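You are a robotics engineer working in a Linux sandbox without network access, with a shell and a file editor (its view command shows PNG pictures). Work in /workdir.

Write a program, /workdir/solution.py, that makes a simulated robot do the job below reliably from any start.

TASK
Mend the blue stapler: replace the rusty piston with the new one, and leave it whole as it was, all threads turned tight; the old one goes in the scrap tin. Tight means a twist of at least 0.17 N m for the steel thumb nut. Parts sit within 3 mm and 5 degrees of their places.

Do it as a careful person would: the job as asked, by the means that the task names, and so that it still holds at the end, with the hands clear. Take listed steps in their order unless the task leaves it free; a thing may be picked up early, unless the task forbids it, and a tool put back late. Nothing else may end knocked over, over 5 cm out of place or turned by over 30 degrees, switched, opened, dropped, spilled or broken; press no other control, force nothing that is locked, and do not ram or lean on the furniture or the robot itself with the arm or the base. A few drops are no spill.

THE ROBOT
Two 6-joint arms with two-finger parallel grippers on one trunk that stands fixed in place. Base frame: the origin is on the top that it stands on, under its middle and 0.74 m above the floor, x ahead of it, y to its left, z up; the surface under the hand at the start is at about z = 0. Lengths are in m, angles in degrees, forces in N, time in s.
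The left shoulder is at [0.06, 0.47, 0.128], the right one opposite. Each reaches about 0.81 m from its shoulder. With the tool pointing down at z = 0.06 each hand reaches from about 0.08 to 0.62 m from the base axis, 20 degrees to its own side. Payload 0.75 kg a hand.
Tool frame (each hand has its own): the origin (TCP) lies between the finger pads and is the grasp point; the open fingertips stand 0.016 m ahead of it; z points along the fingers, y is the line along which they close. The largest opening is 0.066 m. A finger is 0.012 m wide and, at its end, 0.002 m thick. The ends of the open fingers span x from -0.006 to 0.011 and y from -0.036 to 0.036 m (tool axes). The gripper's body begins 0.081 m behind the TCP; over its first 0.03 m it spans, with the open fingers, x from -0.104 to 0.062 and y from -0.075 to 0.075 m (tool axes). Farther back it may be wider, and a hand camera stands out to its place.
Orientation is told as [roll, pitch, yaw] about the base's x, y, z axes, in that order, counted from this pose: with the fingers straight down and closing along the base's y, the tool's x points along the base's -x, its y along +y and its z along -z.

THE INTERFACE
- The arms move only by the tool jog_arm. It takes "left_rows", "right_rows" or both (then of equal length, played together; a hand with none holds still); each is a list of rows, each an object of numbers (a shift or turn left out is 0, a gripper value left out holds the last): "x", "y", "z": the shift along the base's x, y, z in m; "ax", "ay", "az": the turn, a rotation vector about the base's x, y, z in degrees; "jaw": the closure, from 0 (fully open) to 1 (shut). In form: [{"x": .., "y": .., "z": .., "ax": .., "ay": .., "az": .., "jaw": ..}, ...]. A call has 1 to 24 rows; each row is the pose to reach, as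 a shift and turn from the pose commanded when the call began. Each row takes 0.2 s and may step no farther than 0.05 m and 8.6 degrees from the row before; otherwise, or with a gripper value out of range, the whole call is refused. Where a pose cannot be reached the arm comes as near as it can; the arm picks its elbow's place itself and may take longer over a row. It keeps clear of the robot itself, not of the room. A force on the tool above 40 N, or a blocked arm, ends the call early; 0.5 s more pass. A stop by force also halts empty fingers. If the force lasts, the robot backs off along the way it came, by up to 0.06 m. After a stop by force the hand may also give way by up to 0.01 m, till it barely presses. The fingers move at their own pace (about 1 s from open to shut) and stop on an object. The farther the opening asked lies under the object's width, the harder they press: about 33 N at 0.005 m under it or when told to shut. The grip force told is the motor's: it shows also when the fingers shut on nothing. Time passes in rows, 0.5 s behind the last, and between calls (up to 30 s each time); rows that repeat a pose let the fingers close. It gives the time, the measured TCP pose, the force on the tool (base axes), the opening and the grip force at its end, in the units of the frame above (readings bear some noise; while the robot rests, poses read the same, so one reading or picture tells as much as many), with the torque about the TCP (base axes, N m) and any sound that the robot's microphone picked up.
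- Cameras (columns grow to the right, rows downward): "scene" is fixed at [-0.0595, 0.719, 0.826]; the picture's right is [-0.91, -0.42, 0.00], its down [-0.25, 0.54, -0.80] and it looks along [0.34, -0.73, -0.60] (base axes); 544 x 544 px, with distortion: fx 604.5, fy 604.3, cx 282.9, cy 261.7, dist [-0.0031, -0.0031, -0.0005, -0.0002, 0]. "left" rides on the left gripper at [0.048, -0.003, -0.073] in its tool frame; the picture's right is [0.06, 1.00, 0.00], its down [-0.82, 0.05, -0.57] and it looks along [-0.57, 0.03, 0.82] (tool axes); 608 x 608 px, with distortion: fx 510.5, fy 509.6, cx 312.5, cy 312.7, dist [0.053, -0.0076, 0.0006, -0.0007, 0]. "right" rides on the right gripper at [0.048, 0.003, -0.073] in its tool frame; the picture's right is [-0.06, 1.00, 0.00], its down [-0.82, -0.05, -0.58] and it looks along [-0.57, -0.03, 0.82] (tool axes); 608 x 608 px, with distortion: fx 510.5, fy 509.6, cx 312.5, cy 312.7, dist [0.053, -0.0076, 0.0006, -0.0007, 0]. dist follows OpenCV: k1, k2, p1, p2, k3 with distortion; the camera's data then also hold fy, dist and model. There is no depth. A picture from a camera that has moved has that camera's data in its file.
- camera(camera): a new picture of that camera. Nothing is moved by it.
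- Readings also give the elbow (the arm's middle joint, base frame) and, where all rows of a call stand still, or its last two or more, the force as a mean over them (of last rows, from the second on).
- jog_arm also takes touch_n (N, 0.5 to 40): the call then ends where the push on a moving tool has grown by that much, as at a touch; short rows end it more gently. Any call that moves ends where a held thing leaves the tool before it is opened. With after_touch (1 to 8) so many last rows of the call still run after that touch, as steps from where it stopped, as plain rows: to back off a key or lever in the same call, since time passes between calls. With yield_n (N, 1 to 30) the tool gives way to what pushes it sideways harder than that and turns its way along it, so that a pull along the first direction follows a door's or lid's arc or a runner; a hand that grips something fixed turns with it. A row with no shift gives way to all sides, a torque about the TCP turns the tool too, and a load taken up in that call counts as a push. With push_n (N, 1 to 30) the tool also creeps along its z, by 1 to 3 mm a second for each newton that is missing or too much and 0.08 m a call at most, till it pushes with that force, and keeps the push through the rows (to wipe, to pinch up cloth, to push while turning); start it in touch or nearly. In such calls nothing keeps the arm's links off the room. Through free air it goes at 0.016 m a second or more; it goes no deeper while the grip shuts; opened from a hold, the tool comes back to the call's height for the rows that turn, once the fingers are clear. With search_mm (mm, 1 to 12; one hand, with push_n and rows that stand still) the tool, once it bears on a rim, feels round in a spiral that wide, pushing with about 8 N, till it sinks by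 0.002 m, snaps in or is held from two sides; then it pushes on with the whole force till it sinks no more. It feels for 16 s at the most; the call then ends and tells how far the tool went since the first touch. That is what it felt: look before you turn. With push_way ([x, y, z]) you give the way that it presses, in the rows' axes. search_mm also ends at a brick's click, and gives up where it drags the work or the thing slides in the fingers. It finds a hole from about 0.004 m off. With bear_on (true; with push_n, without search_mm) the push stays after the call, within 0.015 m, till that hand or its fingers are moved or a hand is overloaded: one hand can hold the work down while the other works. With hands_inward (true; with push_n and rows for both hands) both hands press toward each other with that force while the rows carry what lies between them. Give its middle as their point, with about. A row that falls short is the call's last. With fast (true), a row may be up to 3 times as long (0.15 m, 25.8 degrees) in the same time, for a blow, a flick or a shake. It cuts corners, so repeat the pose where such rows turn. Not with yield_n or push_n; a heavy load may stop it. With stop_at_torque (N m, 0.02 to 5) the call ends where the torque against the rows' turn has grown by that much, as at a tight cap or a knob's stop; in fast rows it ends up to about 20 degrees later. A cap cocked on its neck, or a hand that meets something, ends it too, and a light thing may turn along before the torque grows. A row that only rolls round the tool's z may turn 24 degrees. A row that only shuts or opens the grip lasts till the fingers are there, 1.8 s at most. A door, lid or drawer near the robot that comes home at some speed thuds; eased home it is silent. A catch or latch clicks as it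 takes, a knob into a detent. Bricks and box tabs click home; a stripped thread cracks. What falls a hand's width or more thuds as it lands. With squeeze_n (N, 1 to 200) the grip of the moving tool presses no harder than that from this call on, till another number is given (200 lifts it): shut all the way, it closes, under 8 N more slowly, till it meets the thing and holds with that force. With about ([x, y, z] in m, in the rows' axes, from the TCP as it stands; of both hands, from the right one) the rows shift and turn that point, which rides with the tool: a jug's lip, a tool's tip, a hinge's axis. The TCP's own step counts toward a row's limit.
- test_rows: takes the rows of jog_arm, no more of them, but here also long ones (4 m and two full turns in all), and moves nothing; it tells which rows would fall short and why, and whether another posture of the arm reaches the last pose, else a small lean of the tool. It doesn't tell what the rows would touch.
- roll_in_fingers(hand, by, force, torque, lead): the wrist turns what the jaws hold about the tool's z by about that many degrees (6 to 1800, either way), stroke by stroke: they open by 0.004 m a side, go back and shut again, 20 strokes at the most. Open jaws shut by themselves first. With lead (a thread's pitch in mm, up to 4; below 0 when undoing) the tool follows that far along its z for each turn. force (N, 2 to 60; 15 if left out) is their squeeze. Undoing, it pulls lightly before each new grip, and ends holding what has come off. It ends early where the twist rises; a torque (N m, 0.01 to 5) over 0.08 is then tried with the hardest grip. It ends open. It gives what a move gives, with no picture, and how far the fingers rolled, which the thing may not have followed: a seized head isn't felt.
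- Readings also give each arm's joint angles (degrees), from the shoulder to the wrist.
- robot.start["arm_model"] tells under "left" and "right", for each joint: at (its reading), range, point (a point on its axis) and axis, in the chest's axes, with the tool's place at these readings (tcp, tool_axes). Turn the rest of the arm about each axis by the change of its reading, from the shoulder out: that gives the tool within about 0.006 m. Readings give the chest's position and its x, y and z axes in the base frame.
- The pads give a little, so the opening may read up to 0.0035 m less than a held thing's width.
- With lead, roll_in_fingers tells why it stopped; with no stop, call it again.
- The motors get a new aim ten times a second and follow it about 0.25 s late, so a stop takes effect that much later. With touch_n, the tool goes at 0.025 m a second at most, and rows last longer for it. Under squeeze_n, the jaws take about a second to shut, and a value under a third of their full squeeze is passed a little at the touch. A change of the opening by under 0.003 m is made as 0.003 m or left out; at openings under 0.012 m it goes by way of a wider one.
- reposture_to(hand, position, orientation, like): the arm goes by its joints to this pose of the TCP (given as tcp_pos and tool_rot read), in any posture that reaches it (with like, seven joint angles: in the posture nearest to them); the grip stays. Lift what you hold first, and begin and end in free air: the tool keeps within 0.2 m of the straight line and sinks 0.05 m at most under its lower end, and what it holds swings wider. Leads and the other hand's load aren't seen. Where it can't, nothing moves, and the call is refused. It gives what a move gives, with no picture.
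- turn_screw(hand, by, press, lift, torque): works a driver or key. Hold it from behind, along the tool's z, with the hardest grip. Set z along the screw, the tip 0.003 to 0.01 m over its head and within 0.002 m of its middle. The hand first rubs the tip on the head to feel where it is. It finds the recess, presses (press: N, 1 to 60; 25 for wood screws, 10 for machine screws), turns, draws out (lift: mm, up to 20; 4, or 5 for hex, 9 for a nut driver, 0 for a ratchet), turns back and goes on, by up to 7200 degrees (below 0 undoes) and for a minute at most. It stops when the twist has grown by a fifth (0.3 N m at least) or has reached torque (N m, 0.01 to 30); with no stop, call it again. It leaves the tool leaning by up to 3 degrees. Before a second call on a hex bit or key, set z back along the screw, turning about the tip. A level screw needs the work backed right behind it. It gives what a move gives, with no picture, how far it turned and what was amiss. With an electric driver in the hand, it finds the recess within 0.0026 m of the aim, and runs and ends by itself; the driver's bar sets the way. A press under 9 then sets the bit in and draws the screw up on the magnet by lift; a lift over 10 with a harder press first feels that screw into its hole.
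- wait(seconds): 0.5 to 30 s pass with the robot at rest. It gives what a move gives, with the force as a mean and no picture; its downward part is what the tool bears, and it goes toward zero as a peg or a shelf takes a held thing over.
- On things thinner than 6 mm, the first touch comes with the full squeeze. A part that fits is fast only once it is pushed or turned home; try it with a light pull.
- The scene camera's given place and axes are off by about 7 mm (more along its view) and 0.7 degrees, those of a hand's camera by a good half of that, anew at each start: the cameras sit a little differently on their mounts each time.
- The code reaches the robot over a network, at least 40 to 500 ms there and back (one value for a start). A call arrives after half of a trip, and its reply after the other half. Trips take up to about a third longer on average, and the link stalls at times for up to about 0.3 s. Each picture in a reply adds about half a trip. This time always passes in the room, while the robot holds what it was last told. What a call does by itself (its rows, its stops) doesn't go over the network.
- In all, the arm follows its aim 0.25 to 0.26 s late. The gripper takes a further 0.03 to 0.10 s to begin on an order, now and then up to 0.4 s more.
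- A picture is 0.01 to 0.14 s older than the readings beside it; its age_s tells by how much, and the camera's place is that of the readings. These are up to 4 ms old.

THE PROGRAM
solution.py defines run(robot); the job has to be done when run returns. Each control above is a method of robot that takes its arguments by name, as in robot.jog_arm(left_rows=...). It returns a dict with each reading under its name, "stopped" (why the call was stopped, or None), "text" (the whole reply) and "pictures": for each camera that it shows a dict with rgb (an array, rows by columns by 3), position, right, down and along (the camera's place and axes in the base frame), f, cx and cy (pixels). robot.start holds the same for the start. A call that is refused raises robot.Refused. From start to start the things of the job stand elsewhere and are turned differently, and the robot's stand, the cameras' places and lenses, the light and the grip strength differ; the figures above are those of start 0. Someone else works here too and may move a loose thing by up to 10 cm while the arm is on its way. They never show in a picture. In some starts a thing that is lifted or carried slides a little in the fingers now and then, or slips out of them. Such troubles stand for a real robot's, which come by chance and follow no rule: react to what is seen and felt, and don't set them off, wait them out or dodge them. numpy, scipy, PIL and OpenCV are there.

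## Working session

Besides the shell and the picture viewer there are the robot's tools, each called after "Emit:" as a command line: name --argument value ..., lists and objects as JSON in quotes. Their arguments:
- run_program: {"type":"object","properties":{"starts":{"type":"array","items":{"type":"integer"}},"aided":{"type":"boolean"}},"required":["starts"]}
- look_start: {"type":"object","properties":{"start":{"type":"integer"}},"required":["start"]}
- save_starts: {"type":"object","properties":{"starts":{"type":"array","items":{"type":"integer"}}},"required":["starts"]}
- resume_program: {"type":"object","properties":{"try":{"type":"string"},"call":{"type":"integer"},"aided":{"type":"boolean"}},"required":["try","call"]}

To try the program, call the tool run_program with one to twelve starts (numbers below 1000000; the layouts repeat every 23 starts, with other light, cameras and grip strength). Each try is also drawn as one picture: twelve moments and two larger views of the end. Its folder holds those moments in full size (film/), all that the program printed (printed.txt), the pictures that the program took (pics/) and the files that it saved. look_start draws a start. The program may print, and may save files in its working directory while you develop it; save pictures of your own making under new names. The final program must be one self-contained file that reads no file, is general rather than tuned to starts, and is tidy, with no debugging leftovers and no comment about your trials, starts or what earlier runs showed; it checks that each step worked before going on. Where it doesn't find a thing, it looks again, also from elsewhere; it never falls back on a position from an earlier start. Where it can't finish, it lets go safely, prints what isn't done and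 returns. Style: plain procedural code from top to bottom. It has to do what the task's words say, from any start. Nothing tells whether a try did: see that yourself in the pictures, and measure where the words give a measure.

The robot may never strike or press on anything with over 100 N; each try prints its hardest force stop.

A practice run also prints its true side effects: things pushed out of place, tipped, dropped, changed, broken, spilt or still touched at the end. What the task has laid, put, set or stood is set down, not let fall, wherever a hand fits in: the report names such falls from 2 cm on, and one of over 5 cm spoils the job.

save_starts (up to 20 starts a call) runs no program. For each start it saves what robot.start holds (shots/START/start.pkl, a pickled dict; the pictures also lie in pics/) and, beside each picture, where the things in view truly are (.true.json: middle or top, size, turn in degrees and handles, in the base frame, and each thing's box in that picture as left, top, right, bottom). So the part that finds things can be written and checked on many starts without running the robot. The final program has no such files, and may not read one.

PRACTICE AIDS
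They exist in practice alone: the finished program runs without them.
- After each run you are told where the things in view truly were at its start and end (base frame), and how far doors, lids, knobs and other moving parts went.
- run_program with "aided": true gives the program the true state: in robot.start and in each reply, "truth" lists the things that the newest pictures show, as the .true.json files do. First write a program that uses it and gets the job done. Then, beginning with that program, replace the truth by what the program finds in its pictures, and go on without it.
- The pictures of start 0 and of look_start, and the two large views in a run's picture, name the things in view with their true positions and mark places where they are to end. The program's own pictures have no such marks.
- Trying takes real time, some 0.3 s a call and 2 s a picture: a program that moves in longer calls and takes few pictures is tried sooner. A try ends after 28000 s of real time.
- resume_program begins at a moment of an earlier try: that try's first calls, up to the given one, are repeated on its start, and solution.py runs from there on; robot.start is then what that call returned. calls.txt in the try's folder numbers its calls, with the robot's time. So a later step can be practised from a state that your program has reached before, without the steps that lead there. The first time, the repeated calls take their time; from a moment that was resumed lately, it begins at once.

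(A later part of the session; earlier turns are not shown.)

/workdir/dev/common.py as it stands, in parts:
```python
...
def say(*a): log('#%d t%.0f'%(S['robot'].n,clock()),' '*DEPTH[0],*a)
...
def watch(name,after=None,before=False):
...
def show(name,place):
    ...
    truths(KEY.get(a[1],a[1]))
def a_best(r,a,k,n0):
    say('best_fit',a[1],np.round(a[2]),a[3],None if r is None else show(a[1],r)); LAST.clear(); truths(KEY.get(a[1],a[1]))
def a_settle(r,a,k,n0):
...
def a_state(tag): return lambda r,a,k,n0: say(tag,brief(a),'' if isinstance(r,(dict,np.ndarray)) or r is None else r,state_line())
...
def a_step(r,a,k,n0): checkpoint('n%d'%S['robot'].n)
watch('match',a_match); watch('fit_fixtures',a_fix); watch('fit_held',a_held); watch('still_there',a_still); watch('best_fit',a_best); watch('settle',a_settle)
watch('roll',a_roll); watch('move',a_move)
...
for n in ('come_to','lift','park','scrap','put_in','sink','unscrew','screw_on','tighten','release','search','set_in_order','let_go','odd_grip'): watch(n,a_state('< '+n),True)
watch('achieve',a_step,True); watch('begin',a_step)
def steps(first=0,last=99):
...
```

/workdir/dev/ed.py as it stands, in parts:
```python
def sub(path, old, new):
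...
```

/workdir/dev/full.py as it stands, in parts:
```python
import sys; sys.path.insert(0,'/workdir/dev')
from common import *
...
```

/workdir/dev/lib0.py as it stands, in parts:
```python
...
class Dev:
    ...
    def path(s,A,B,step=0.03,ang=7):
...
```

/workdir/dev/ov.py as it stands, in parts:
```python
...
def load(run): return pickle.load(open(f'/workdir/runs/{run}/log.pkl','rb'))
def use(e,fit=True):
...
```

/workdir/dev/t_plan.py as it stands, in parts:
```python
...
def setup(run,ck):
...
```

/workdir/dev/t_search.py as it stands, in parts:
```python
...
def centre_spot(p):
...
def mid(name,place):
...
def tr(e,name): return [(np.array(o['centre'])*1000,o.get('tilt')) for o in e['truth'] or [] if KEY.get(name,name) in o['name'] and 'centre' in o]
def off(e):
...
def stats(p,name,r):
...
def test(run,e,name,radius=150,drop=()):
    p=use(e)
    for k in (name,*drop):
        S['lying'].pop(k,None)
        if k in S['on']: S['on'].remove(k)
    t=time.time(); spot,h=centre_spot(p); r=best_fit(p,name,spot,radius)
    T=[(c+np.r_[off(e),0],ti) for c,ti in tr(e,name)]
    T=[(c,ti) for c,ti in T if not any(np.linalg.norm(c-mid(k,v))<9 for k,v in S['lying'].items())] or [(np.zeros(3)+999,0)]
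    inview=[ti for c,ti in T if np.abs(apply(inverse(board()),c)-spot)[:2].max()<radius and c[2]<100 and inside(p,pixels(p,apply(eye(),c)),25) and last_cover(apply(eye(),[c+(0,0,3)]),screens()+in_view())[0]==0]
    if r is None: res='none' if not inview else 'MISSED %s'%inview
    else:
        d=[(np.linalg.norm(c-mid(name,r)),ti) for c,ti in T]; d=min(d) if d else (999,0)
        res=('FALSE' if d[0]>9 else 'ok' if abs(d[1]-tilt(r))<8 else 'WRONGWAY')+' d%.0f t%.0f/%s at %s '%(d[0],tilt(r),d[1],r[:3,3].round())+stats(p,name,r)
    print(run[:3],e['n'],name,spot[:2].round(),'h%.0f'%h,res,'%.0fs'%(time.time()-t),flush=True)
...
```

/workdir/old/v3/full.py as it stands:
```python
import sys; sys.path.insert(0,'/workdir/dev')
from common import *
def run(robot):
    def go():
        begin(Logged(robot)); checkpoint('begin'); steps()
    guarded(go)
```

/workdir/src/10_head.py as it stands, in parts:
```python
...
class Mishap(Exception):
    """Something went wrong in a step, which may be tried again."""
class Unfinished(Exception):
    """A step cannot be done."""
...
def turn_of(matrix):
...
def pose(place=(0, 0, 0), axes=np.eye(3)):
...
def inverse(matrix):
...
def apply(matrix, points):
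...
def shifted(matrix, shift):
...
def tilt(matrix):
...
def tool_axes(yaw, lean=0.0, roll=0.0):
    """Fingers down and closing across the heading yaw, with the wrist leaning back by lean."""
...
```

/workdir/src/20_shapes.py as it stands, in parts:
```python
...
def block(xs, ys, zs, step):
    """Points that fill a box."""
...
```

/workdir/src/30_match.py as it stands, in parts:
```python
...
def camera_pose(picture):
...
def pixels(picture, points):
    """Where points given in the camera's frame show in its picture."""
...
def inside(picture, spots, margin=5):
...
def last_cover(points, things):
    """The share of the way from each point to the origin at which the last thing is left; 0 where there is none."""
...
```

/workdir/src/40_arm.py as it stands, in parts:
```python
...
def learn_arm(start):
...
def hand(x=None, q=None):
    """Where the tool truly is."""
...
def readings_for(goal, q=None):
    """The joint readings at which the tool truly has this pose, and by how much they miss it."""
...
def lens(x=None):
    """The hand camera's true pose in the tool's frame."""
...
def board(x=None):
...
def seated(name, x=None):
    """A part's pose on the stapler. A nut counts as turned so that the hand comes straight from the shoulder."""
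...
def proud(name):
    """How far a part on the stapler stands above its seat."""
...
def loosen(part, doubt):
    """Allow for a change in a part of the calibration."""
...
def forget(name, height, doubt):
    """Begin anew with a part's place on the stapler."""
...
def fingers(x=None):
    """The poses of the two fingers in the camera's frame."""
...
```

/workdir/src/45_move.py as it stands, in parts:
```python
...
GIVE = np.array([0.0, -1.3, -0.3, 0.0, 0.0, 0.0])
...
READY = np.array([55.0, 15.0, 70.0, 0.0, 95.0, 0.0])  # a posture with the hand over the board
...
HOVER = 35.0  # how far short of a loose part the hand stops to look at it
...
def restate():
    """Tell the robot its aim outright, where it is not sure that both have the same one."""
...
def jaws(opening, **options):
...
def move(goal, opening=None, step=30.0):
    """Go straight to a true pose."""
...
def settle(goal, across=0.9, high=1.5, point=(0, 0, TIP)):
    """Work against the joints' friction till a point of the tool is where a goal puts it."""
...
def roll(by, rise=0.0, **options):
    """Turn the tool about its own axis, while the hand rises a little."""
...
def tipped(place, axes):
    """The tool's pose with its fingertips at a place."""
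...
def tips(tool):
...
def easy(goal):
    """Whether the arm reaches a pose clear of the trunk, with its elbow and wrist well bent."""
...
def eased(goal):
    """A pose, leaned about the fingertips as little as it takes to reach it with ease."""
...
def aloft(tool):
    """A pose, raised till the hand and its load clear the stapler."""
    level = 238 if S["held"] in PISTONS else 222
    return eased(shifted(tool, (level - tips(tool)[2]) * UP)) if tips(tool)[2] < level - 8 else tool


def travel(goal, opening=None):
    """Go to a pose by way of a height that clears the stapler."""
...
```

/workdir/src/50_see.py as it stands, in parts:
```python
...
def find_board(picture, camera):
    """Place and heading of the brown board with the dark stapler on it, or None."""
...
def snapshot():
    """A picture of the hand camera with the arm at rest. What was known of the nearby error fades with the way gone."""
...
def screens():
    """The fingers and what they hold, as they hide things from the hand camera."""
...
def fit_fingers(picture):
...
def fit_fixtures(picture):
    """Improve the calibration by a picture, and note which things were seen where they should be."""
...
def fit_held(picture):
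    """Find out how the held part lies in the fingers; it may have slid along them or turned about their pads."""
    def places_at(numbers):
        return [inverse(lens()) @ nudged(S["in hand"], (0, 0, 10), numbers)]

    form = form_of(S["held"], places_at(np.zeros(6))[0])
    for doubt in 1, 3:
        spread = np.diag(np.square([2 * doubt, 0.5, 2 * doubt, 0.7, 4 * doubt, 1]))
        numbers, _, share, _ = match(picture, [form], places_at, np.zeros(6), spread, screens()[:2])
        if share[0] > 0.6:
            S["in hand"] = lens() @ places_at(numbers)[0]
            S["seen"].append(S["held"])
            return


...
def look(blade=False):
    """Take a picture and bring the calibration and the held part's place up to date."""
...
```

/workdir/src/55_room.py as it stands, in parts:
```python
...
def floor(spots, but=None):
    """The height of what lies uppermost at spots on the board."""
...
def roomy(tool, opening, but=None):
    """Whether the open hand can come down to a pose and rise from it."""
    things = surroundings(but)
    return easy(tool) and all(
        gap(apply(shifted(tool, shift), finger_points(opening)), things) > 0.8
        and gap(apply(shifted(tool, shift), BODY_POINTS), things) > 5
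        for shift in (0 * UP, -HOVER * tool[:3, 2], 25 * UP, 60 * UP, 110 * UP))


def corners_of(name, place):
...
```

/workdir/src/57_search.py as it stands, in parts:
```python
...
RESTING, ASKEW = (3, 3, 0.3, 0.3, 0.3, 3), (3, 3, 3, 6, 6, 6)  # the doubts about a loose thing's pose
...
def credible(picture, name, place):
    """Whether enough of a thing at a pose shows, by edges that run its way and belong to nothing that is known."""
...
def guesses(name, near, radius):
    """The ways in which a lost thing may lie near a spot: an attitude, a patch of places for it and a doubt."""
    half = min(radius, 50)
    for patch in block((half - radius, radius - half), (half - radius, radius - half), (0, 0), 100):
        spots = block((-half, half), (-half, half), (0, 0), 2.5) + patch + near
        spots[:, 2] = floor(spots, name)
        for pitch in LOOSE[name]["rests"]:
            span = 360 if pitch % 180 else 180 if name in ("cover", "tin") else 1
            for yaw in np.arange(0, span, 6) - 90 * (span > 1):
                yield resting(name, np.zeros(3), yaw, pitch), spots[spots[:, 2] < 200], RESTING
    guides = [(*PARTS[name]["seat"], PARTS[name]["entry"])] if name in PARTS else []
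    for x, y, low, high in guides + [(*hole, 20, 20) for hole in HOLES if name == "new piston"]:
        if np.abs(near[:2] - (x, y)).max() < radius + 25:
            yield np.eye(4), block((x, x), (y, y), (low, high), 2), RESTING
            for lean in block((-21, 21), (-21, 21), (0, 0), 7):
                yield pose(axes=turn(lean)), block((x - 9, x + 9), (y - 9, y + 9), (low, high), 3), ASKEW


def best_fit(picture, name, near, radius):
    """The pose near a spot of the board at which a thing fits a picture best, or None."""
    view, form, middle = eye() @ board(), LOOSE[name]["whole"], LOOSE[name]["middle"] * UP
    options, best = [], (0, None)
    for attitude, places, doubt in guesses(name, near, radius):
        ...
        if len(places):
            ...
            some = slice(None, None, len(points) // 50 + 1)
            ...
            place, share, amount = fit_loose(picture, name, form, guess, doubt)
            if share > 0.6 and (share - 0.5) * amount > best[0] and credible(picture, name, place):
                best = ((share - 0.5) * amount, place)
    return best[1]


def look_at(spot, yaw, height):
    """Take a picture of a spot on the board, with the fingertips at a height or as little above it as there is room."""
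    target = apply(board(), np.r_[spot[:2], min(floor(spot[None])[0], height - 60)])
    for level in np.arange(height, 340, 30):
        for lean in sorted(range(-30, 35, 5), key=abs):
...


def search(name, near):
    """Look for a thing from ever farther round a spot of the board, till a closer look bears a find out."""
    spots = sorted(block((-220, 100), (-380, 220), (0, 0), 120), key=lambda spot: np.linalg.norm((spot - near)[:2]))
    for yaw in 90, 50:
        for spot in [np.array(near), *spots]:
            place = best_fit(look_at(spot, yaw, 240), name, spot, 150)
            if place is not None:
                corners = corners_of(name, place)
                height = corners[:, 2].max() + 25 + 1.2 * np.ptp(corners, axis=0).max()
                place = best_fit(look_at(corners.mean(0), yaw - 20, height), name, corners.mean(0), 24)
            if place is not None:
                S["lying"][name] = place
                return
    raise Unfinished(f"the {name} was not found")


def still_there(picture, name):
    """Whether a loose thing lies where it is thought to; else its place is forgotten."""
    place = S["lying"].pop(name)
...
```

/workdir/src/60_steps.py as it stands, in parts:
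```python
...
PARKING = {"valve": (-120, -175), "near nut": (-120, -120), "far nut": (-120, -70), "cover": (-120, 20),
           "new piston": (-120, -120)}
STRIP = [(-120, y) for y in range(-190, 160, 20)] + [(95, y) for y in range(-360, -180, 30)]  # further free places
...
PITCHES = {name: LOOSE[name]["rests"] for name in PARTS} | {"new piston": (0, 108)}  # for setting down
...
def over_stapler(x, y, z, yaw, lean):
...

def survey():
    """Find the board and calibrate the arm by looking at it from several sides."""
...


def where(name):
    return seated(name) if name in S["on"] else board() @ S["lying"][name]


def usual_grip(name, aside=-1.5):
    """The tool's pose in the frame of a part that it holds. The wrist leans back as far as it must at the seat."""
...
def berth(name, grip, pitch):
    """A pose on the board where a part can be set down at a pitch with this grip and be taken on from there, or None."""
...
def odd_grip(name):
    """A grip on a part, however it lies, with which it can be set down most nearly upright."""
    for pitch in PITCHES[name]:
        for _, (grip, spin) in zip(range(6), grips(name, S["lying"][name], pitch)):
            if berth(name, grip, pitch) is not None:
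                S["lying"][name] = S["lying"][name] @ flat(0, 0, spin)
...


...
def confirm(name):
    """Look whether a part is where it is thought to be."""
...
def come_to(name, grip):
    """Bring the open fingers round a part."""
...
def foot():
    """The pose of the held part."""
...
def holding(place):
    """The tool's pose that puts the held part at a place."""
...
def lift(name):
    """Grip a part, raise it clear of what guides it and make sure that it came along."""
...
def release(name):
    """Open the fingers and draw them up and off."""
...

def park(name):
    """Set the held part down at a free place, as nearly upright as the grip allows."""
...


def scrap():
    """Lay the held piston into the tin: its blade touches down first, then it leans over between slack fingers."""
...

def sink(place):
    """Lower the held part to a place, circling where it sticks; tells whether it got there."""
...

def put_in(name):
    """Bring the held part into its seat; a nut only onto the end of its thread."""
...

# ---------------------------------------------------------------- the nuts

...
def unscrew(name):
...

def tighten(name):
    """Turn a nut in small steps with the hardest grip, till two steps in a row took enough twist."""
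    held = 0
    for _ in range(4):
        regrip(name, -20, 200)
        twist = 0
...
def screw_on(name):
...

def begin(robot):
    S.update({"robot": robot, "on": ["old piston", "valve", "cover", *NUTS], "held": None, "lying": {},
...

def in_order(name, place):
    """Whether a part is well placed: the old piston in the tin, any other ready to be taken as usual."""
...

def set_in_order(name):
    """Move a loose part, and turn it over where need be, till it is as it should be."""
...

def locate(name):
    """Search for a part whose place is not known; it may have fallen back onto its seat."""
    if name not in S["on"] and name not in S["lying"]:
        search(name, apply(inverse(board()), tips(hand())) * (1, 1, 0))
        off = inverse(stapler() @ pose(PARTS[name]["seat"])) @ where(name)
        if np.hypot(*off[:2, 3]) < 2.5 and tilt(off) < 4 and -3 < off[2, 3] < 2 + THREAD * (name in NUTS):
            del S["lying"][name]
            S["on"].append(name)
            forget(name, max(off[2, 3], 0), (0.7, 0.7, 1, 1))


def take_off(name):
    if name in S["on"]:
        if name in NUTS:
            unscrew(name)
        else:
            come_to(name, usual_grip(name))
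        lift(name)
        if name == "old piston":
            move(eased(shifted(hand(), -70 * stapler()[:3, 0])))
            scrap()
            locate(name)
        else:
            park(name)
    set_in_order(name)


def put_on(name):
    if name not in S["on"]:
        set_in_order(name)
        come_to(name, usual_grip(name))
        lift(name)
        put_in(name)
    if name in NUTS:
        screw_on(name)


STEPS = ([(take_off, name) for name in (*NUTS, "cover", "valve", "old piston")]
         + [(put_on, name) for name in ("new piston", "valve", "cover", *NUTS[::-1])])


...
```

```bash
cd /workdir; cat > dev/t_close.py <<'EOF'
from t_search import *
rng=np.random.default_rng(0)
mode=sys.argv[1]
def line_for(p,name,r): return 't%.0f at %s '%(tilt(r),r[:3,3].round())+stats(p,name,r)
if mode=='true':
    for run,ns in (('027_start101',range(219,399)),('028_start101',range(415,592)),('030_start101',range(600,660))):
        for e in load(run)[::2]:
            if e['n'] not in ns or e['S']['held']: continue
            p=use(e); spot,h=centre_spot(p)
            if not 90<h<260: continue
            for name in ('far nut','valve','cover'):
                if name not in S['lying']: continue
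                pl=S['lying'][name]; m=corners_of(name,pl).mean(0); c=apply(eye()@board(),m)
                if not inside(p,pixels(p,c),90) or last_cover(c[None],screens())[0]>0 or c[2]>230: continue
                del S['lying'][name]; r=best_fit(p,name,m+rng.normal(size=3)*4,24); S['lying'][name]=pl
                print(run[:3],e['n'],name,'d%.0f'%c[2],'true t%.0f'%tilt(pl),'MISS' if r is None else ('ok ' if abs(tilt(r)-tilt(pl))<9 and np.linalg.norm((r-pl)[:3,3])<6 else 'BAD ')+line_for(p,name,r),flush=True)
else:
    n=0
    for run in ('026_start102','030_start101','026_start110'):
        for e in load(run)[::3]:
            p=use(e); spot,h=centre_spot(p)
            for name in ('far nut','valve','new piston'):
                if e['S']['held']: continue
                u=rng.uniform(-.35,.35,2); cam=inverse(board())@hand()@lens(); ray=cam[:3,:3]@(u[0],u[1]-.1,1)
                pts=cam[:3,3]+np.arange(60,260,3)[:,None]*ray; below=pts[:,2]<floor(pts)
                if not below.any(): continue
                r=best_fit(p,name,pts[below.argmax()],24); n+=1
                if r is not None:
                    d=min([np.linalg.norm(c+np.r_[off(e),0]-mid(name,r)) for c,_ in tr(e,name)]+[999])
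                    if d>12: print(run[:3],e['n'],name,'FALSE',line_for(p,name,r),flush=True)
    print(n,'tests')
EOF
cd dev; (timeout 560 python3 t_close.py true > /tmp/a.txt & timeout 560 python3 t_close.py false > /tmp/b.txt; wait); awk '/ ok /{n++; c=c" "$(NF-8)"/"$(NF-2)} !/ ok /{print} END{print n" ok; share/close:"c}' /tmp/a.txt; cat /tmp/b.txt
```

```text
20 ok; share/close: 0.90/0.74 0.92/0.63 0.90/0.61 0.87/0.65 0.84/0.63 0.95/0.88 0.92/0.74 0.88/0.77 0.94/0.82 0.76/0.70 0.75/0.71 0.92/0.90 1.00/0.97 0.95/0.69 0.78/0.74 0.87/0.68 0.76/0.68 0.99/0.93 0.87/0.76 0.60/0.73
026 239 valve FALSE t90 at [ -85. -250.   35.] share 0.61 amt 66 vis 1.00 close 0.43 gap 0.0
026 500 far nut FALSE t90 at [ 31. -62.  63.] share 0.68 amt 62 vis 0.76 close 0.62 gap 0.0
026 216 far nut FALSE t29 at [  4.  25. 198.] share 0.66 amt 129 vis 0.90 close 0.54 gap 1.8
026 269 far nut FALSE t28 at [  7.  35. 199.] share 0.69 amt 119 vis 0.94 close 0.51 gap 4.2
026 508 valve FALSE t90 at [-17. -54. 151.] share 0.53 amt 77 vis 0.83 close 0.55 gap -7.9
91 tests
```

```bash
cd /workdir; python3 - <<'EOF'
import re,glob,collections
held=collections.defaultdict(list); after=collections.defaultdict(list)
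for f in sorted(glob.glob('runs/026_*/printed.txt'))+glob.glob('runs/025_*/printed.txt'):
    L=open(f).read().split('\n')
    for i,l in enumerate(L):
        m=re.search(r' held (\w+ ?\w*) \[',l)
        if m: held[m[1].strip()].append([float(x) for x in re.findall(r'float64\(([\d.]+)\)',l)])
        m=re.search(r'< put_in (\w+ ?\w*)',l)
        if m:
            p=[x for x in L[i-3:i] if ' fit ' in x][-1]; n=m[1].strip()
            k=re.findall(n[:5].replace(' ','')+r':([\d./]+)',p)
            after[n].append((k[-1] if k else None,p.split()[-1]))
for k,v in held.items(): print(k,len(v),sorted(v,key=lambda a:max(a))[:5])
for k,v in after.items(): print(k,' '.join('%s:%s'%a for a in v))
EOF
grep -h "< tighten\|< screw_on" -B1 runs/026_start10[1-4]/printed.txt | cut -c1-170 | head -20
```

```text
near nut 59 [[1.0], [1.0], [1.0], [1.0], [1.0]]
far nut 67 [[0.98], [0.98], [0.98], [0.98], [0.99]]
cover 68 [[0.97], [0.97], [0.99], [0.99], [0.99]]
valve 70 [[0.67], [0.72], [0.72], [0.75], [0.75]]
old piston 28 [[0.72], [0.76], [0.78], [0.78], [0.79]]
new piston 42 [[0.95], [0.95], [0.96], [0.96], [0.96]]
new piston 1.00/28:0.6 0.98/29:0.3 0.98/30:0.4 0.94/28:0.3 0.98/28:0.3 1.00/26:0.4 1.00/27:0.5 0.96/26:0.3 0.96/27:0.5 0.94/28:0.1 0.98/26:0.1 1.00/27:0.1 0.98/30:0.5 0.98/29:0.5
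valve 0.97/77:-0.6 0.91/83:-0.4 0.93/83:-0.4 0.86/83:-0.4 0.89/86:-0.6 0.87/77:-0.6 0.93/74:-0.5 0.86/77:-0.5 0.92/79:-0.6 0.89/85:-0.6 0.91/76:-0.5 0.93/77:-0.4 0.88/84:-0.4 0.84/88:-0.5
cover 1.00/91:0.3 1.00/94:-0.1 0.99/91:0.3 1.00/94:0.0 1.00/88:-0.1 1.00/111:0.3 1.00/100:0.2 1.00/94:0.1 1.00/88:0.1 1.00/99:0.4 1.00/92:0.1 1.00/91:-0.0 0.99/92:-0.0
far nut 1.00/52:6.1 1.00/56:5.9 1.00/53:6.1 1.00/49:6.0 1.00/57:5.9 1.00/50:6.0 1.00/49:6.2 1.00/46:5.9 1.00/52:6.1 1.00/49:6.0 1.00/52:6.1 1.00/59:6.1 1.00/54:5.9
near nut 1.00/52:5.3 1.00/56:6.2 1.00/57:6.5 1.00/50:6.0 1.00/54:6.2 1.00/50:5.9 1.00/52:6.0 1.00/53:6.2 1.00/51:5.9 1.00/56:5.9
#483 t640    roll 3 q6 -15.4 lead 1.42 twist 0.32 tips [ -0.1  33.9 187.7] lean [2.  3.3] w 23.7 F [0.9, -3.0, -0.7]
#484 t641   < tighten far nut True tips [ -1.2  33.8 188. ] lean [2.1 3.2] w 33.8 F [-2.5, -4.5, -3.0]
#488 t644   fit board:1.00/43 stapl:1.00/4 cover:0.81/51 farn:1.00/47 OK play [ 0.7 -0.4  0.7] proud 0.4 -0.6 -0.3 0.1
#488 t644  < screw_on far nut  tips [ -1.8  33.4 221.8] lean [3.5 5.5] w 33.8 F [-1.8, -2.7, -2.9]
--
#603 t798    roll 3 q6 -14.9 lead 1.29 twist 0.35 tips [ -1.  -35.3 185.3] lean [ 0.2 -0.1] w 23.5 F [-0.5, 0.3, 0.4]
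#604 t798   < tighten near nut True tips [ -1.  -35.4 185.3] lean [ 0.1 -0.1] w 33.6 F [-2.2, -2.7, -1.3]
#608 t802   fit board:1.00/57 stapl:0.94/33 cover:0.76/61 farn:1.00/9 near:1.00/49 OK play [-0.1  0.1  0.3] proud 0.4 -0.6 -0.1 0.1 0.3
#608 t802  < screw_on near nut  tips [ -1.3 -35.8 214.1] lean [0.4 0.2] w 33.6 F [-1.8, -1.6, -1.8]
--
#437 t769    roll 3 q6 -15.1 lead 1.38 twist 0.32 tips [  0.1  33.3 185.7] lean [2.3 3.9] w 23.6 F [-2.5, -4.9, -2.1]
#438 t770   < tighten far nut True tips [ -0.2  33.4 185.6] lean [2.2 3.9] w 33.4 F [-1.6, -2.7, -1.8]
#442 t775   fit board:1.00/35 stapl:1.00/3 cover:0.84/51 farn:1.00/53 OK play [-0.  -0.3  0.2] proud 0.0 -0.4 -0.1 0.1
#442 t775  < screw_on far nut  tips [ -0.4  33.5 211.1] lean [2.7 4.8] w 33.4 F [-4.7, -6.7, -2.8]
--
#542 t951    roll 3 q6 -15.3 lead 1.49 twist 0.33 tips [ -0.4 -34.8 185.8] lean [ 0.2 -0.1] w 23.6 F [0.3, -1.1, 1.3]
#543 t952   < tighten near nut True tips [ -0.4 -34.8 185.7] lean [0.2 0. ] w 34.6 F [0.8, 0.9, 0.7]
#547 t957   fit board:1.00/57 stapl:0.97/31 cover:0.97/66 farn:1.00/22 near:1.00/52 OK play [-0.2 -0.3  0.1] proud 0.0 -0.4 0.0 0.5 0.2
#547 t957  < screw_on near nut  tips [ -1.1 -35.4 213.7] lean [0.4 0.3] w 34.6 F [-2.2, -3.8, -2.1]
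--
```

```bash
cd /workdir; python3 - <<'EOF'
import sys; sys.path.insert(0,'/workdir/dev')
from ed import sub
f='src/57_search.py'
sub(f,'''def best_fit(picture, name, near, radius):
    """The pose near a spot of the board at which a thing fits a picture best, or None."""''','''def finds(picture, name, near, radius, least):
    """The poses near a spot of the board at which at least a share of a thing's edges fit a picture, the best first."""''')
sub(f,"options, best = [], (0, None)","options, found = [], []")
sub(f,'''            if share > 0.6 and (share - 0.5) * amount > best[0] and credible(picture, name, place):
                best = ((share - 0.5) * amount, place)
    return best[1]
''','''            if share > least and credible(picture, name, place):
                found.append(((share - 0.5) * amount, place))
    return [place for _, place in sorted(found, key=lambda find: -find[0])]
''')
sub(f,'''        spots[:, 2] = floor(spots, name)
''','''        spots[:, 2] = floor(spots, name)
        spots = spots[(spots[:, 2] < BLOCK_TOP + 1) | (np.abs(spots[:, 2] - 170) < 15) & (name != "tin")]
''')
sub(f,"spots[spots[:, 2] < 200], RESTING","spots, RESTING")
s=open(f).read()
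a=s.index('def search('); b=s.index('def still_there')
s=s[:a]+'''def search(name, near):
    """Look for a thing from ever farther round a spot of the board, till a closer look bears a find out."""
    spots = sorted(block((-220, 100), (-380, 220), (0, 0), 120), key=lambda spot: np.linalg.norm((spot - near)[:2]))
    for yaw, least in (90, 0.73), (50, 0.66):
        checked = []
        for spot in [near, *spots]:
            for guess in finds(look_at(spot, yaw, 240), name, spot, 150, 0.6)[:4]:
                corners = corners_of(name, guess)
                middle, height = corners.mean(0), corners[:, 2].max() + 25 + 1.2 * np.ptp(corners, axis=0).max()
                if all(np.linalg.norm(middle - other) > 15 for other in checked):
                    checked.append(middle)
                    for place in finds(look_at(middle, yaw - 20, height), name, middle, 24, least):
                        S["lying"][name] = place
                        return
    raise Unfinished(f"the {name} was not found")


'''+s[b:]
s=s.replace("for level in np.arange(height, 340, 30):","for level in np.arange(max(height, 275 * bool(S[\"held\"])), 340, 30):")
open(f,'w').write(s)
sub('src/45_move.py','level = 238 if','level = 272 if')
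sub('src/55_room.py','for shift in (0 * UP, -HOVER * tool[:3, 2], 25 * UP, 60 * UP, 110 * UP))','for shift in [rise * UP - back * tool[:3, 2] for back in (0, HOVER) for rise in (0, 25, 60, 110)])')
sub('src/50_see.py','''        if share[0] > 0.6:
            S["in hand"]''','''        if share[0] > (0.6 if doubt == 1 else 0.5):
            S["in hand"]''')

f='src/60_steps.py'
s=open(f).read()
a=s.index('def survey():'); b=s.index('def where(')
s=s[:a]+'''def overviews():
    """Pictures in which to look for the board: of the scene camera, then of the hand camera from on high."""
    yield S["robot"].start["pictures"]["scene"]
    yield S["robot"].camera(camera="scene")["pictures"]["scene"]
    for y in -300, -200, -100:
        move(eased(pose((250, y, 380), tool_axes(90))))
        yield snapshot()


def survey():
    """Find the board and calibrate the arm by looking at it from several sides."""
    for picture in overviews():
        place = find_board(picture, camera_pose(picture))
        if place is not None:
            S["x"], S["spread"] = np.zeros(len(DOUBT)), np.diag(DOUBT ** 2)
            S["x"][PLACE] = place
            restate()
            picture = snapshot()
            fit_fingers(picture)
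            fit_fixtures(picture)
            missing = {"board", "cover", *NUTS}
            for view in (-30, -130, 310, 0, 10), (-20, -70, 270, 60, 15), (0, -30, 250, 90, 18), (-20, -34, 250, 20, 0):
                move(over_stapler(*view))
                look()
                missing -= set(S["seen"])
            if not missing:
                return
    raise Unfinished("the stapler was not found")


'''+s[b:]

a=s.index('def park(name):'); b=s.index('def scrap():')
s=s[:a]+'''def lay_down(name):
    """Let a part go just over the board, however it hangs in the fingers."""
    spot = next((spot for spot in STRIP if floor(block(*zip(np.subtract(spot, 30), np.add(spot, 30)), (0, 0), 5)).max()
                 < BOARD_TOP + 1), STRIP[0])
    travel(board() @ tipped((*spot, 120), tool_axes(90)))
    lowest = min(corners_of(name, foot())[:, 2].min(), tips(hand())[2])
    move(shifted(hand(), (BOARD_TOP + 1 - lowest) * UP), step=8)
    release(name)


def park(name):
    """Set the held part down at a free place, as nearly upright as the grip allows."""
    places = (berth(name, inverse(S["in hand"]), pitch) for pitch in PITCHES[name])
    place = next((place for place in places if place is not None), None)
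    if place is None:
        lay_down(name)
        raise Mishap(f"the {name} could not be set down properly")
    in_block = name == "new piston" and tilt(place) < 1
    travel(holding(shifted(board() @ place, (62 if in_block else 20) * UP)))
    look()
    if in_block:
        settle(holding(shifted(board() @ place, 48 * UP)), 0.8, 2.5, S["in hand"][:3, 3])
        if not sink(board() @ place):
            raise Mishap("the new piston would not go into its block")
    else:
        for beyond in 5, 9, 13:
            move(holding(shifted(board() @ place, -beyond * UP)), step=8)
            if foot()[2, 3] < place[2, 3] + 2:
                break
    place[:2, 3] = apply(inverse(board()), foot()[:3, 3])[:2]
    S["lying"][name] = place if tilt(place) > 1 or name in ("cover", "new piston") else pose(place[:3, 3])
    release(name)
    confirm(name)


'''+s[b:]

a=s.index('def put_in(name):'); b=s.index('# ---------------------------------------------------------------- the nuts')
s=s[:a]+'''def put_away(name):
    if name == "old piston" and tilt(foot()) < 35:
        scrap()
    else:
        park(name)


def in_seat(name):
    """Look whether a part is in its seat, or a nut on its thread, and note it."""
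    height = THREAD if name in NUTS else 0
    forget(name, height, (0.3, 0.3, 0, 1.5) if name in NUTS else (0.7, 0.7, 1, 1))
    loosen(PLAY, (0.5, 0.5, 0.2))
    S["on"].append(name)
    look()
    if name not in S["seen"] or proud(name) > height + 1.8:
        S["on"].remove(name)
    return name in S["on"]


def put_in(name):
    """Bring the held part into its seat; a nut only onto the end of its thread."""
    entry = PARTS[name]["entry"]
    forget(name, THREAD if name in NUTS else 0, np.zeros(4))
    if name == "valve":
        S["x"][OFF[name]][:2] = S["x"][OFF["new piston"]][:2]

    def level(z):
        return holding(shifted(seated(name), (z - seated(name)[2, 3]) * UP))

    def check_grip():
        if name not in S["seen"] or np.linalg.norm(turn_of(usual_grip(name) @ S["in hand"])) > 25:
            raise Mishap(f"the {name} lies askew in the fingers")

    check_grip()
    travel(eased(level(max(entry, HEAD_TOP) + (11 if name in PISTONS else 16))))
    loosen(PLAY, (0.3, 0.3, 0.2))
    look(blade=True)
    check_grip()
    for _ in range(4):
        move(level(entry + 8), step=8)
        look()
        settle(level(entry + 4), 0.8, 2.5, S["in hand"][:3, 3])
        if sink(seated(name)):
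            release(name)
            break
        move(level(entry + 10), step=8)
        look()
    else:
        move(level(max(entry, HEAD_TOP) + 11), step=8)
    if S["held"] or not in_seat(name):
        raise Mishap(f"the {name} did not go into its seat")


'''+s[b:]

s=s.replace('''    tighten(name)
    move(eased(shifted(hand(), 25 * UP)), step=10)
    roll(-S["aim"][5])
    look()
''','''    tight = tighten(name)
    move(eased(shifted(hand(), 25 * UP)), step=10)
    roll(-S["aim"][5])
    look()
    if proud(name) > 1.5:
        take_off(name)
    if name not in S["on"] or not tight:
        raise Mishap(f"the {name} did not come down tight")
''')
s=s.replace('''    """A grip on a part, however it lies, with which it can be set down most nearly upright."""
''','''    """A grip on a part, however it lies, with which it can be set down most nearly upright."""
    if name in PISTONS and tilt(S["lying"][name]) < 25 and roomy(where(name) @ usual_grip(name), 24, name):
        return usual_grip(name)
''')
a=s.index('def begin(robot):'); b=s.index('def in_order(')
s=s[:a]+s[b:]
a=s.index('def set_in_order(name):')
s=s[:a]+'''def locate(name):
    """Search for a part whose place is not known, starting under the hand; it may have fallen into its seat."""
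    if name not in S["on"] and name not in S["lying"]:
        near = apply(inverse(board()), tips(hand())) * (1, 1, 0)
        if np.linalg.norm(near) < 60:
            travel(eased(tipped(apply(seated(name), (0, 0, 0)) * (1, 1, 0) + 225 * UP,
                                (seated(name) @ usual_grip(name))[:3, :3])), 66)
            if in_seat(name):
                return
        search(name, near)


def set_in_order(name):
    """Move a loose part, and turn it over where need be, till it is well placed."""
    for _ in range(6):
        locate(name)
        if name in S["on"] or in_order(name, S["lying"][name]):
            return
        come_to(name, odd_grip(name))
        lift(name)
        put_away(name)
    raise Unfinished(f"the {name} could not be set right")


def look_round(name):
    survey()
    for name in "tin", "new piston":
        search(name, np.r_[BLOCK_PLAN.mean(0), 0] - (60, 0, 0))


def take_off(name):
    set_in_order(name)
    if name in S["on"]:
        if name in NUTS:
            unscrew(name)
        else:
            come_to(name, usual_grip(name))
        lift(name)
        put_away(name)
        set_in_order(name)


def put_on(name):
    set_in_order(name)
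    if name not in S["on"]:
        come_to(name, usual_grip(name))
        lift(name)
        put_in(name)
    if name in NUTS:
        screw_on(name)


STEPS = ([(look_round, "stapler")] + [(take_off, name) for name in (*NUTS, "cover", "valve", "old piston")]
         + [(put_on, name) for name in ("new piston", "valve", "cover", *NUTS[::-1])])


def let_go(name=None):
    """Empty the hand: a held part is set down, anything else is let go where it is."""
    if S["held"]:
        put_away(S["held"])
    else:
        restate()
        jaws(min(max(S["width"] + 12, 24), 66))


def withdraw(name):
    let_go()
    travel(S["tool"], 66)


def achieve(step, name):
    """Do a step, and after a mishap take it up again from the state that things are in. Tells whether it is done."""
    for attempt in range(8):
        try:
            if attempt:
                let_go()
            step(name)
            return True
        except (Mishap, S["robot"].Refused) as mishap:
            print(f"Mishap: {mishap}.")
        except Unfinished as reason:
            print(f"Giving up: {reason}.")
            break
    return False


def run(robot):
    S.update({"robot": robot, "on": ["old piston", "valve", "cover", *NUTS], "held": None, "lying": {},
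              "give": GIVE, "unsure": True})
    learn_arm(robot.start)
    undone = []
    for count, (step, name) in enumerate(STEPS):
        if not achieve(step, name):
            if name != "old piston" or name in S["on"] or S["held"]:
                undone += STEPS[count:]
                break
            undone.append((step, name))
    achieve(withdraw, "hand")
    for step, name in undone:
        print(f"Not done: {step.__name__.replace('_', ' ')} the {name}.")
    if not undone:
        print("The stapler is mended.")
'''
open(f,'w').write(s)
sub('dev/common.py',"def a_best(r,a,k,n0):\n    say('best_fit',a[1],np.round(a[2]),a[3],None if r is None else show(a[1],r))","def a_best(r,a,k,n0):\n    say('finds',a[1],np.round(a[2]),a[3],len(r),*[show(a[1],x)+';' for x in r[:2]])")
sub('dev/common.py',"watch('best_fit',a_best)","watch('finds',a_best)")
sub('dev/common.py',"; watch('begin',a_step)","; watch('in_seat',a_state('in_seat'))")
sub('dev/t_search.py',"r=best_fit(p,name,spot,radius)","r=(finds(p,name,spot,radius,.6)+[None])[0]")
EOF
cat > /tmp/p.py <<'EOF'
import sys; sys.path.insert(0,'/workdir/dev')
from t_plan import *
for run in ('026_start101','026_start105','026_start110'):
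    setup(run,'s3'); name='new piston'; g=usual_grip(name); S['held']=name
    top=seated(name); top[2,3]=168; t=top@g; a=aloft(eased(t))
    print(board()[:3,3].round(),'lean',180-tilt(t),180-tilt(a),readings_for(a,READY)[0],(inverse(board())@a@inverse(g))[:3,3])
    S['held']=None
    for n in PARKING:
        if n in S['lying']: print(n,in_order(n,S['lying'][n]),end='; ')
    print(easy(S['tool']),S['rest'])
EOF
python3 /tmp/p.py; sed -n '/^def scrap/,/^def sink/p' src/60_steps.py
```

```text
[327. -35.   0.] lean 18.0 18.0 [ 53.54  22.5   48.69  14.03  94.51 -28.5 ] [ -0.68  -0.63 200.04]
valve True; near nut True; far nut True; cover True; new piston True; True [ 35.89 -11.44  78.58   0.14 113.41  35.77]
[365. -26.   0.] lean 18.0 18.0 [ 51.62  34.63  28.33   9.14 102.06 -32.18] [ -1.02   0.98 200.04]
valve True; near nut True; far nut True; cover True; new piston True; True [ 36.58  -6.53  73.55  -0.04 113.59  36.42]
[323. -33.   0.] lean 18.0 18.0 [ 55.29  22.43  48.95  10.79  92.94 -31.76] [ -0.89  -0.38 200.04]
valve True; near nut True; far nut True; cover True; new piston True; True [ 36.18  -8.97  76.02   0.06 113.44  36.15]
def scrap():
    """Lay the held piston into the tin: its blade touches down first, then it leans over between slack fingers."""
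    tin = board() @ S["lying"]["tin"]
    travel(tin @ pose((0, 10, 140), tool_axes(90, -30)))
    if not still_there(look(), "tin"):
        search("tin", apply(inverse(board()), tin[:3, 3]))
        return scrap()
    tin = board() @ S["lying"]["tin"]
    blade = apply(tin, (0, -38, 4))
    touch = shifted(hand(), blade - foot()[:3, 3])
    move(shifted(touch, -3 * UP), step=12)
    jaws(0, squeeze_n=5)
    S["held"] = None
    arm = apply(touch, (1.5, 0, 9.5)) - blade
    upright = np.degrees(np.arccos(unit(arm)[2]))
    for angle in 45, 55, 65, 72:
        move(shifted(touch, 0.96 * turn(tin[:3, 0] * (upright - angle)) @ arm - arm), step=6)
    jaws(26)
    move(shifted(hand(), tin[:3, :3] @ (0, 10, 70)))


def sink(place):
```

```bash
cd /workdir; ls; ls src dev; wc -l src/*.py; cat dev/full.py; cat dev/common.py; cat dev/build.py
```

```text
__pycache__
dev
old
pics
runs
shots
solution.py
src
start0
tmp
tools_mont.py
dev:
__pycache__
an_err.py
an_fing.py
an_fric.py
an_steps.py
an_steps2.py
an_steps3.py
an_steps4.py
ba.py
ba2.py
build.py
common.py
core.py
ed.py
fit_fing.py
fit_head.py
full.py
geo0.py
harness.py
lib0.py
ov.py
shapefit.py
t_blade.py
t_blade2.py
t_blade3.py
t_blade4.py
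t_board.py
t_body.py
t_cal.py
t_close.py
t_held.py
t_mount.py
t_plan.py
t_search.py
tr.py

src:
10_head.py
20_shapes.py
30_match.py
40_arm.py
45_move.py
50_see.py
55_room.py
57_search.py
60_steps.py
   80 src/10_head.py
  154 src/20_shapes.py
  176 src/30_match.py
  115 src/40_arm.py
  188 src/45_move.py
  141 src/50_see.py
   46 src/55_room.py
  113 src/57_search.py
  483 src/60_steps.py
 1496 total
import sys; sys.path.insert(0,'/workdir/dev')
from common import *
def run(robot):
    guarded(lambda: core.run(Logged(robot)))
"""Wraps the real source with logging, for practice runs."""
import core, harness, functools, traceback, builtins
from core import *
from harness import *
DEPTH=[0]
def clock(): return S['robot'].last.get('clock',0)
def say(*a): log('#%d t%.0f'%(S['robot'].n,clock()),' '*DEPTH[0],*a)
def loud(*a):
    say(*a); builtins.print('#%d'%S['robot'].n,*a)
core.print=loud
def brief(a): return ' '.join(str(x) if isinstance(x,(str,int)) else '%.1f'%x if isinstance(x,float) else getattr(x,'__name__','') for x in a)
def watch(name,after=None,before=False):
    f=getattr(core,name)
    @functools.wraps(f)
    def g(*a,**k):
        if before: say('>',name,brief(a))
        n0=S['robot'].n if 'robot' in S else 0
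        DEPTH[0]+=before
        try: r=f(*a,**k)
        finally: DEPTH[0]-=before
        if after: after(r,a,k,n0)
        return r
    setattr(core,name,g); globals()[name]=g
def state_line():
    h=inverse(stapler())@hand(); r=S['robot'].last
    s='tips %s lean %s w %.1f'%(core.tips(h).round(1),np.degrees(h[:2,2]).round(1),S['width'])
    if S['held']:
        w=h@S['in hand']; s='foot %s tilt %s yaw %.1f w %.1f'%(w[:3,3].round(1),np.degrees(w[:2,2]).round(1),heading(w),S['width'])
    return s+' F %s'%r.get('right_force')
KEY={'old piston':'rusty','new piston':'new p','near nut':'nut','far nut':'nut'}
def show(name,place):
    w=board()@place; c=corners_of(name,w); return 'board %s tilt %.0f axis %.0f base-mid %s'%(place[:3,3].round(1),tilt(place),np.degrees(np.arctan2(place[1,2],place[0,2])),((c.min(0)+c.max(0))/2).round())
LAST=[]
def a_match(r,a,k,n0): LAST.append((r[0],r[2],r[3]))
def a_fix(r,a,k,n0):
    _,sh,am=LAST[-1]; LAST.clear()
    say('fit',' '.join('%s:%.2f/%d'%(n[:5].replace(' ',''),s,m) for n,s,m in zip(fixtures(),sh,am) if m>0),'OK' if S['seen'] else 'FAILED','play',S['x'][PLAY].round(1),'proud',' '.join('%.1f'%proud(n) for n in S['on']))
def fits(l): return ' '.join('%s %.2f/%d'%(n.round(1),s[0],m[0]) for n,s,m in l)
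def a_held(r,a,k,n0):
    say('held',S['held'],fits(LAST),state_line()); LAST.clear()
    truths(KEY.get(S['held'],S['held']))
def a_still(r,a,k,n0):
    say('still',a[1],r,fits(LAST[-2:]), show(a[1],S['lying'][a[1]]) if a[1] in S['lying'] else ''); LAST.clear()
    truths(KEY.get(a[1],a[1]))
def a_best(r,a,k,n0):
    say('finds',a[1],np.round(a[2]),a[3],len(r),*[show(a[1],x)+';' for x in r[:2]]); LAST.clear(); truths(KEY.get(a[1],a[1]))
def a_settle(r,a,k,n0):
    pt=a[3] if len(a)>3 else (0,0,16.5); say('settled in',S['robot'].n-n0,'err',(apply(hand(),pt)-apply(a[0],pt)).round(1),'give',S['give'].round(1))
def a_state(tag): return lambda r,a,k,n0: say(tag,brief(a),'' if isinstance(r,(dict,np.ndarray)) or r is None else r,state_line())
def a_roll(r,a,k,n0):
    if S['width']<30: say('roll %.0f'%a[0],'q6 %.1f lead %.2f twist %.2f'%(S['q'][5],(S['aim']-S['q'])[5],S['twist']),state_line())
def a_move(r,a,k,n0):
    if k.get('step',30)<=6: say('moved',state_line())
def a_step(r,a,k,n0): checkpoint('n%d'%S['robot'].n)
watch('match',a_match); watch('fit_fixtures',a_fix); watch('fit_held',a_held); watch('still_there',a_still); watch('finds',a_best); watch('settle',a_settle)
watch('roll',a_roll); watch('move',a_move)
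for n in ('shut','circle'): watch(n,a_state(n))
for n in ('come_to','lift','park','scrap','put_in','sink','unscrew','screw_on','tighten','release','search','set_in_order','let_go','odd_grip'): watch(n,a_state('< '+n),True)
watch('achieve',a_step,True); watch('in_seat',a_state('in_seat'))
def steps(first=0,last=99):
    for k,(step,name) in enumerate(core.STEPS):
        if first<=k<=last: core.achieve(step,name)
def guarded(f):
    try: f()
    except Exception:
        log(traceback.format_exc()); builtins.print(traceback.format_exc()[-900:]); checkpoint('crash')
    finally: dump()
import glob
def source(upto='99'):
    return ''.join(open(f).read() for f in sorted(glob.glob('/workdir/src/*.py')) if f.split('/')[-1][:2]<=upto)
if __name__=='__main__':
    open('/workdir/solution.py','w').write(source().rstrip()+'\n')
```

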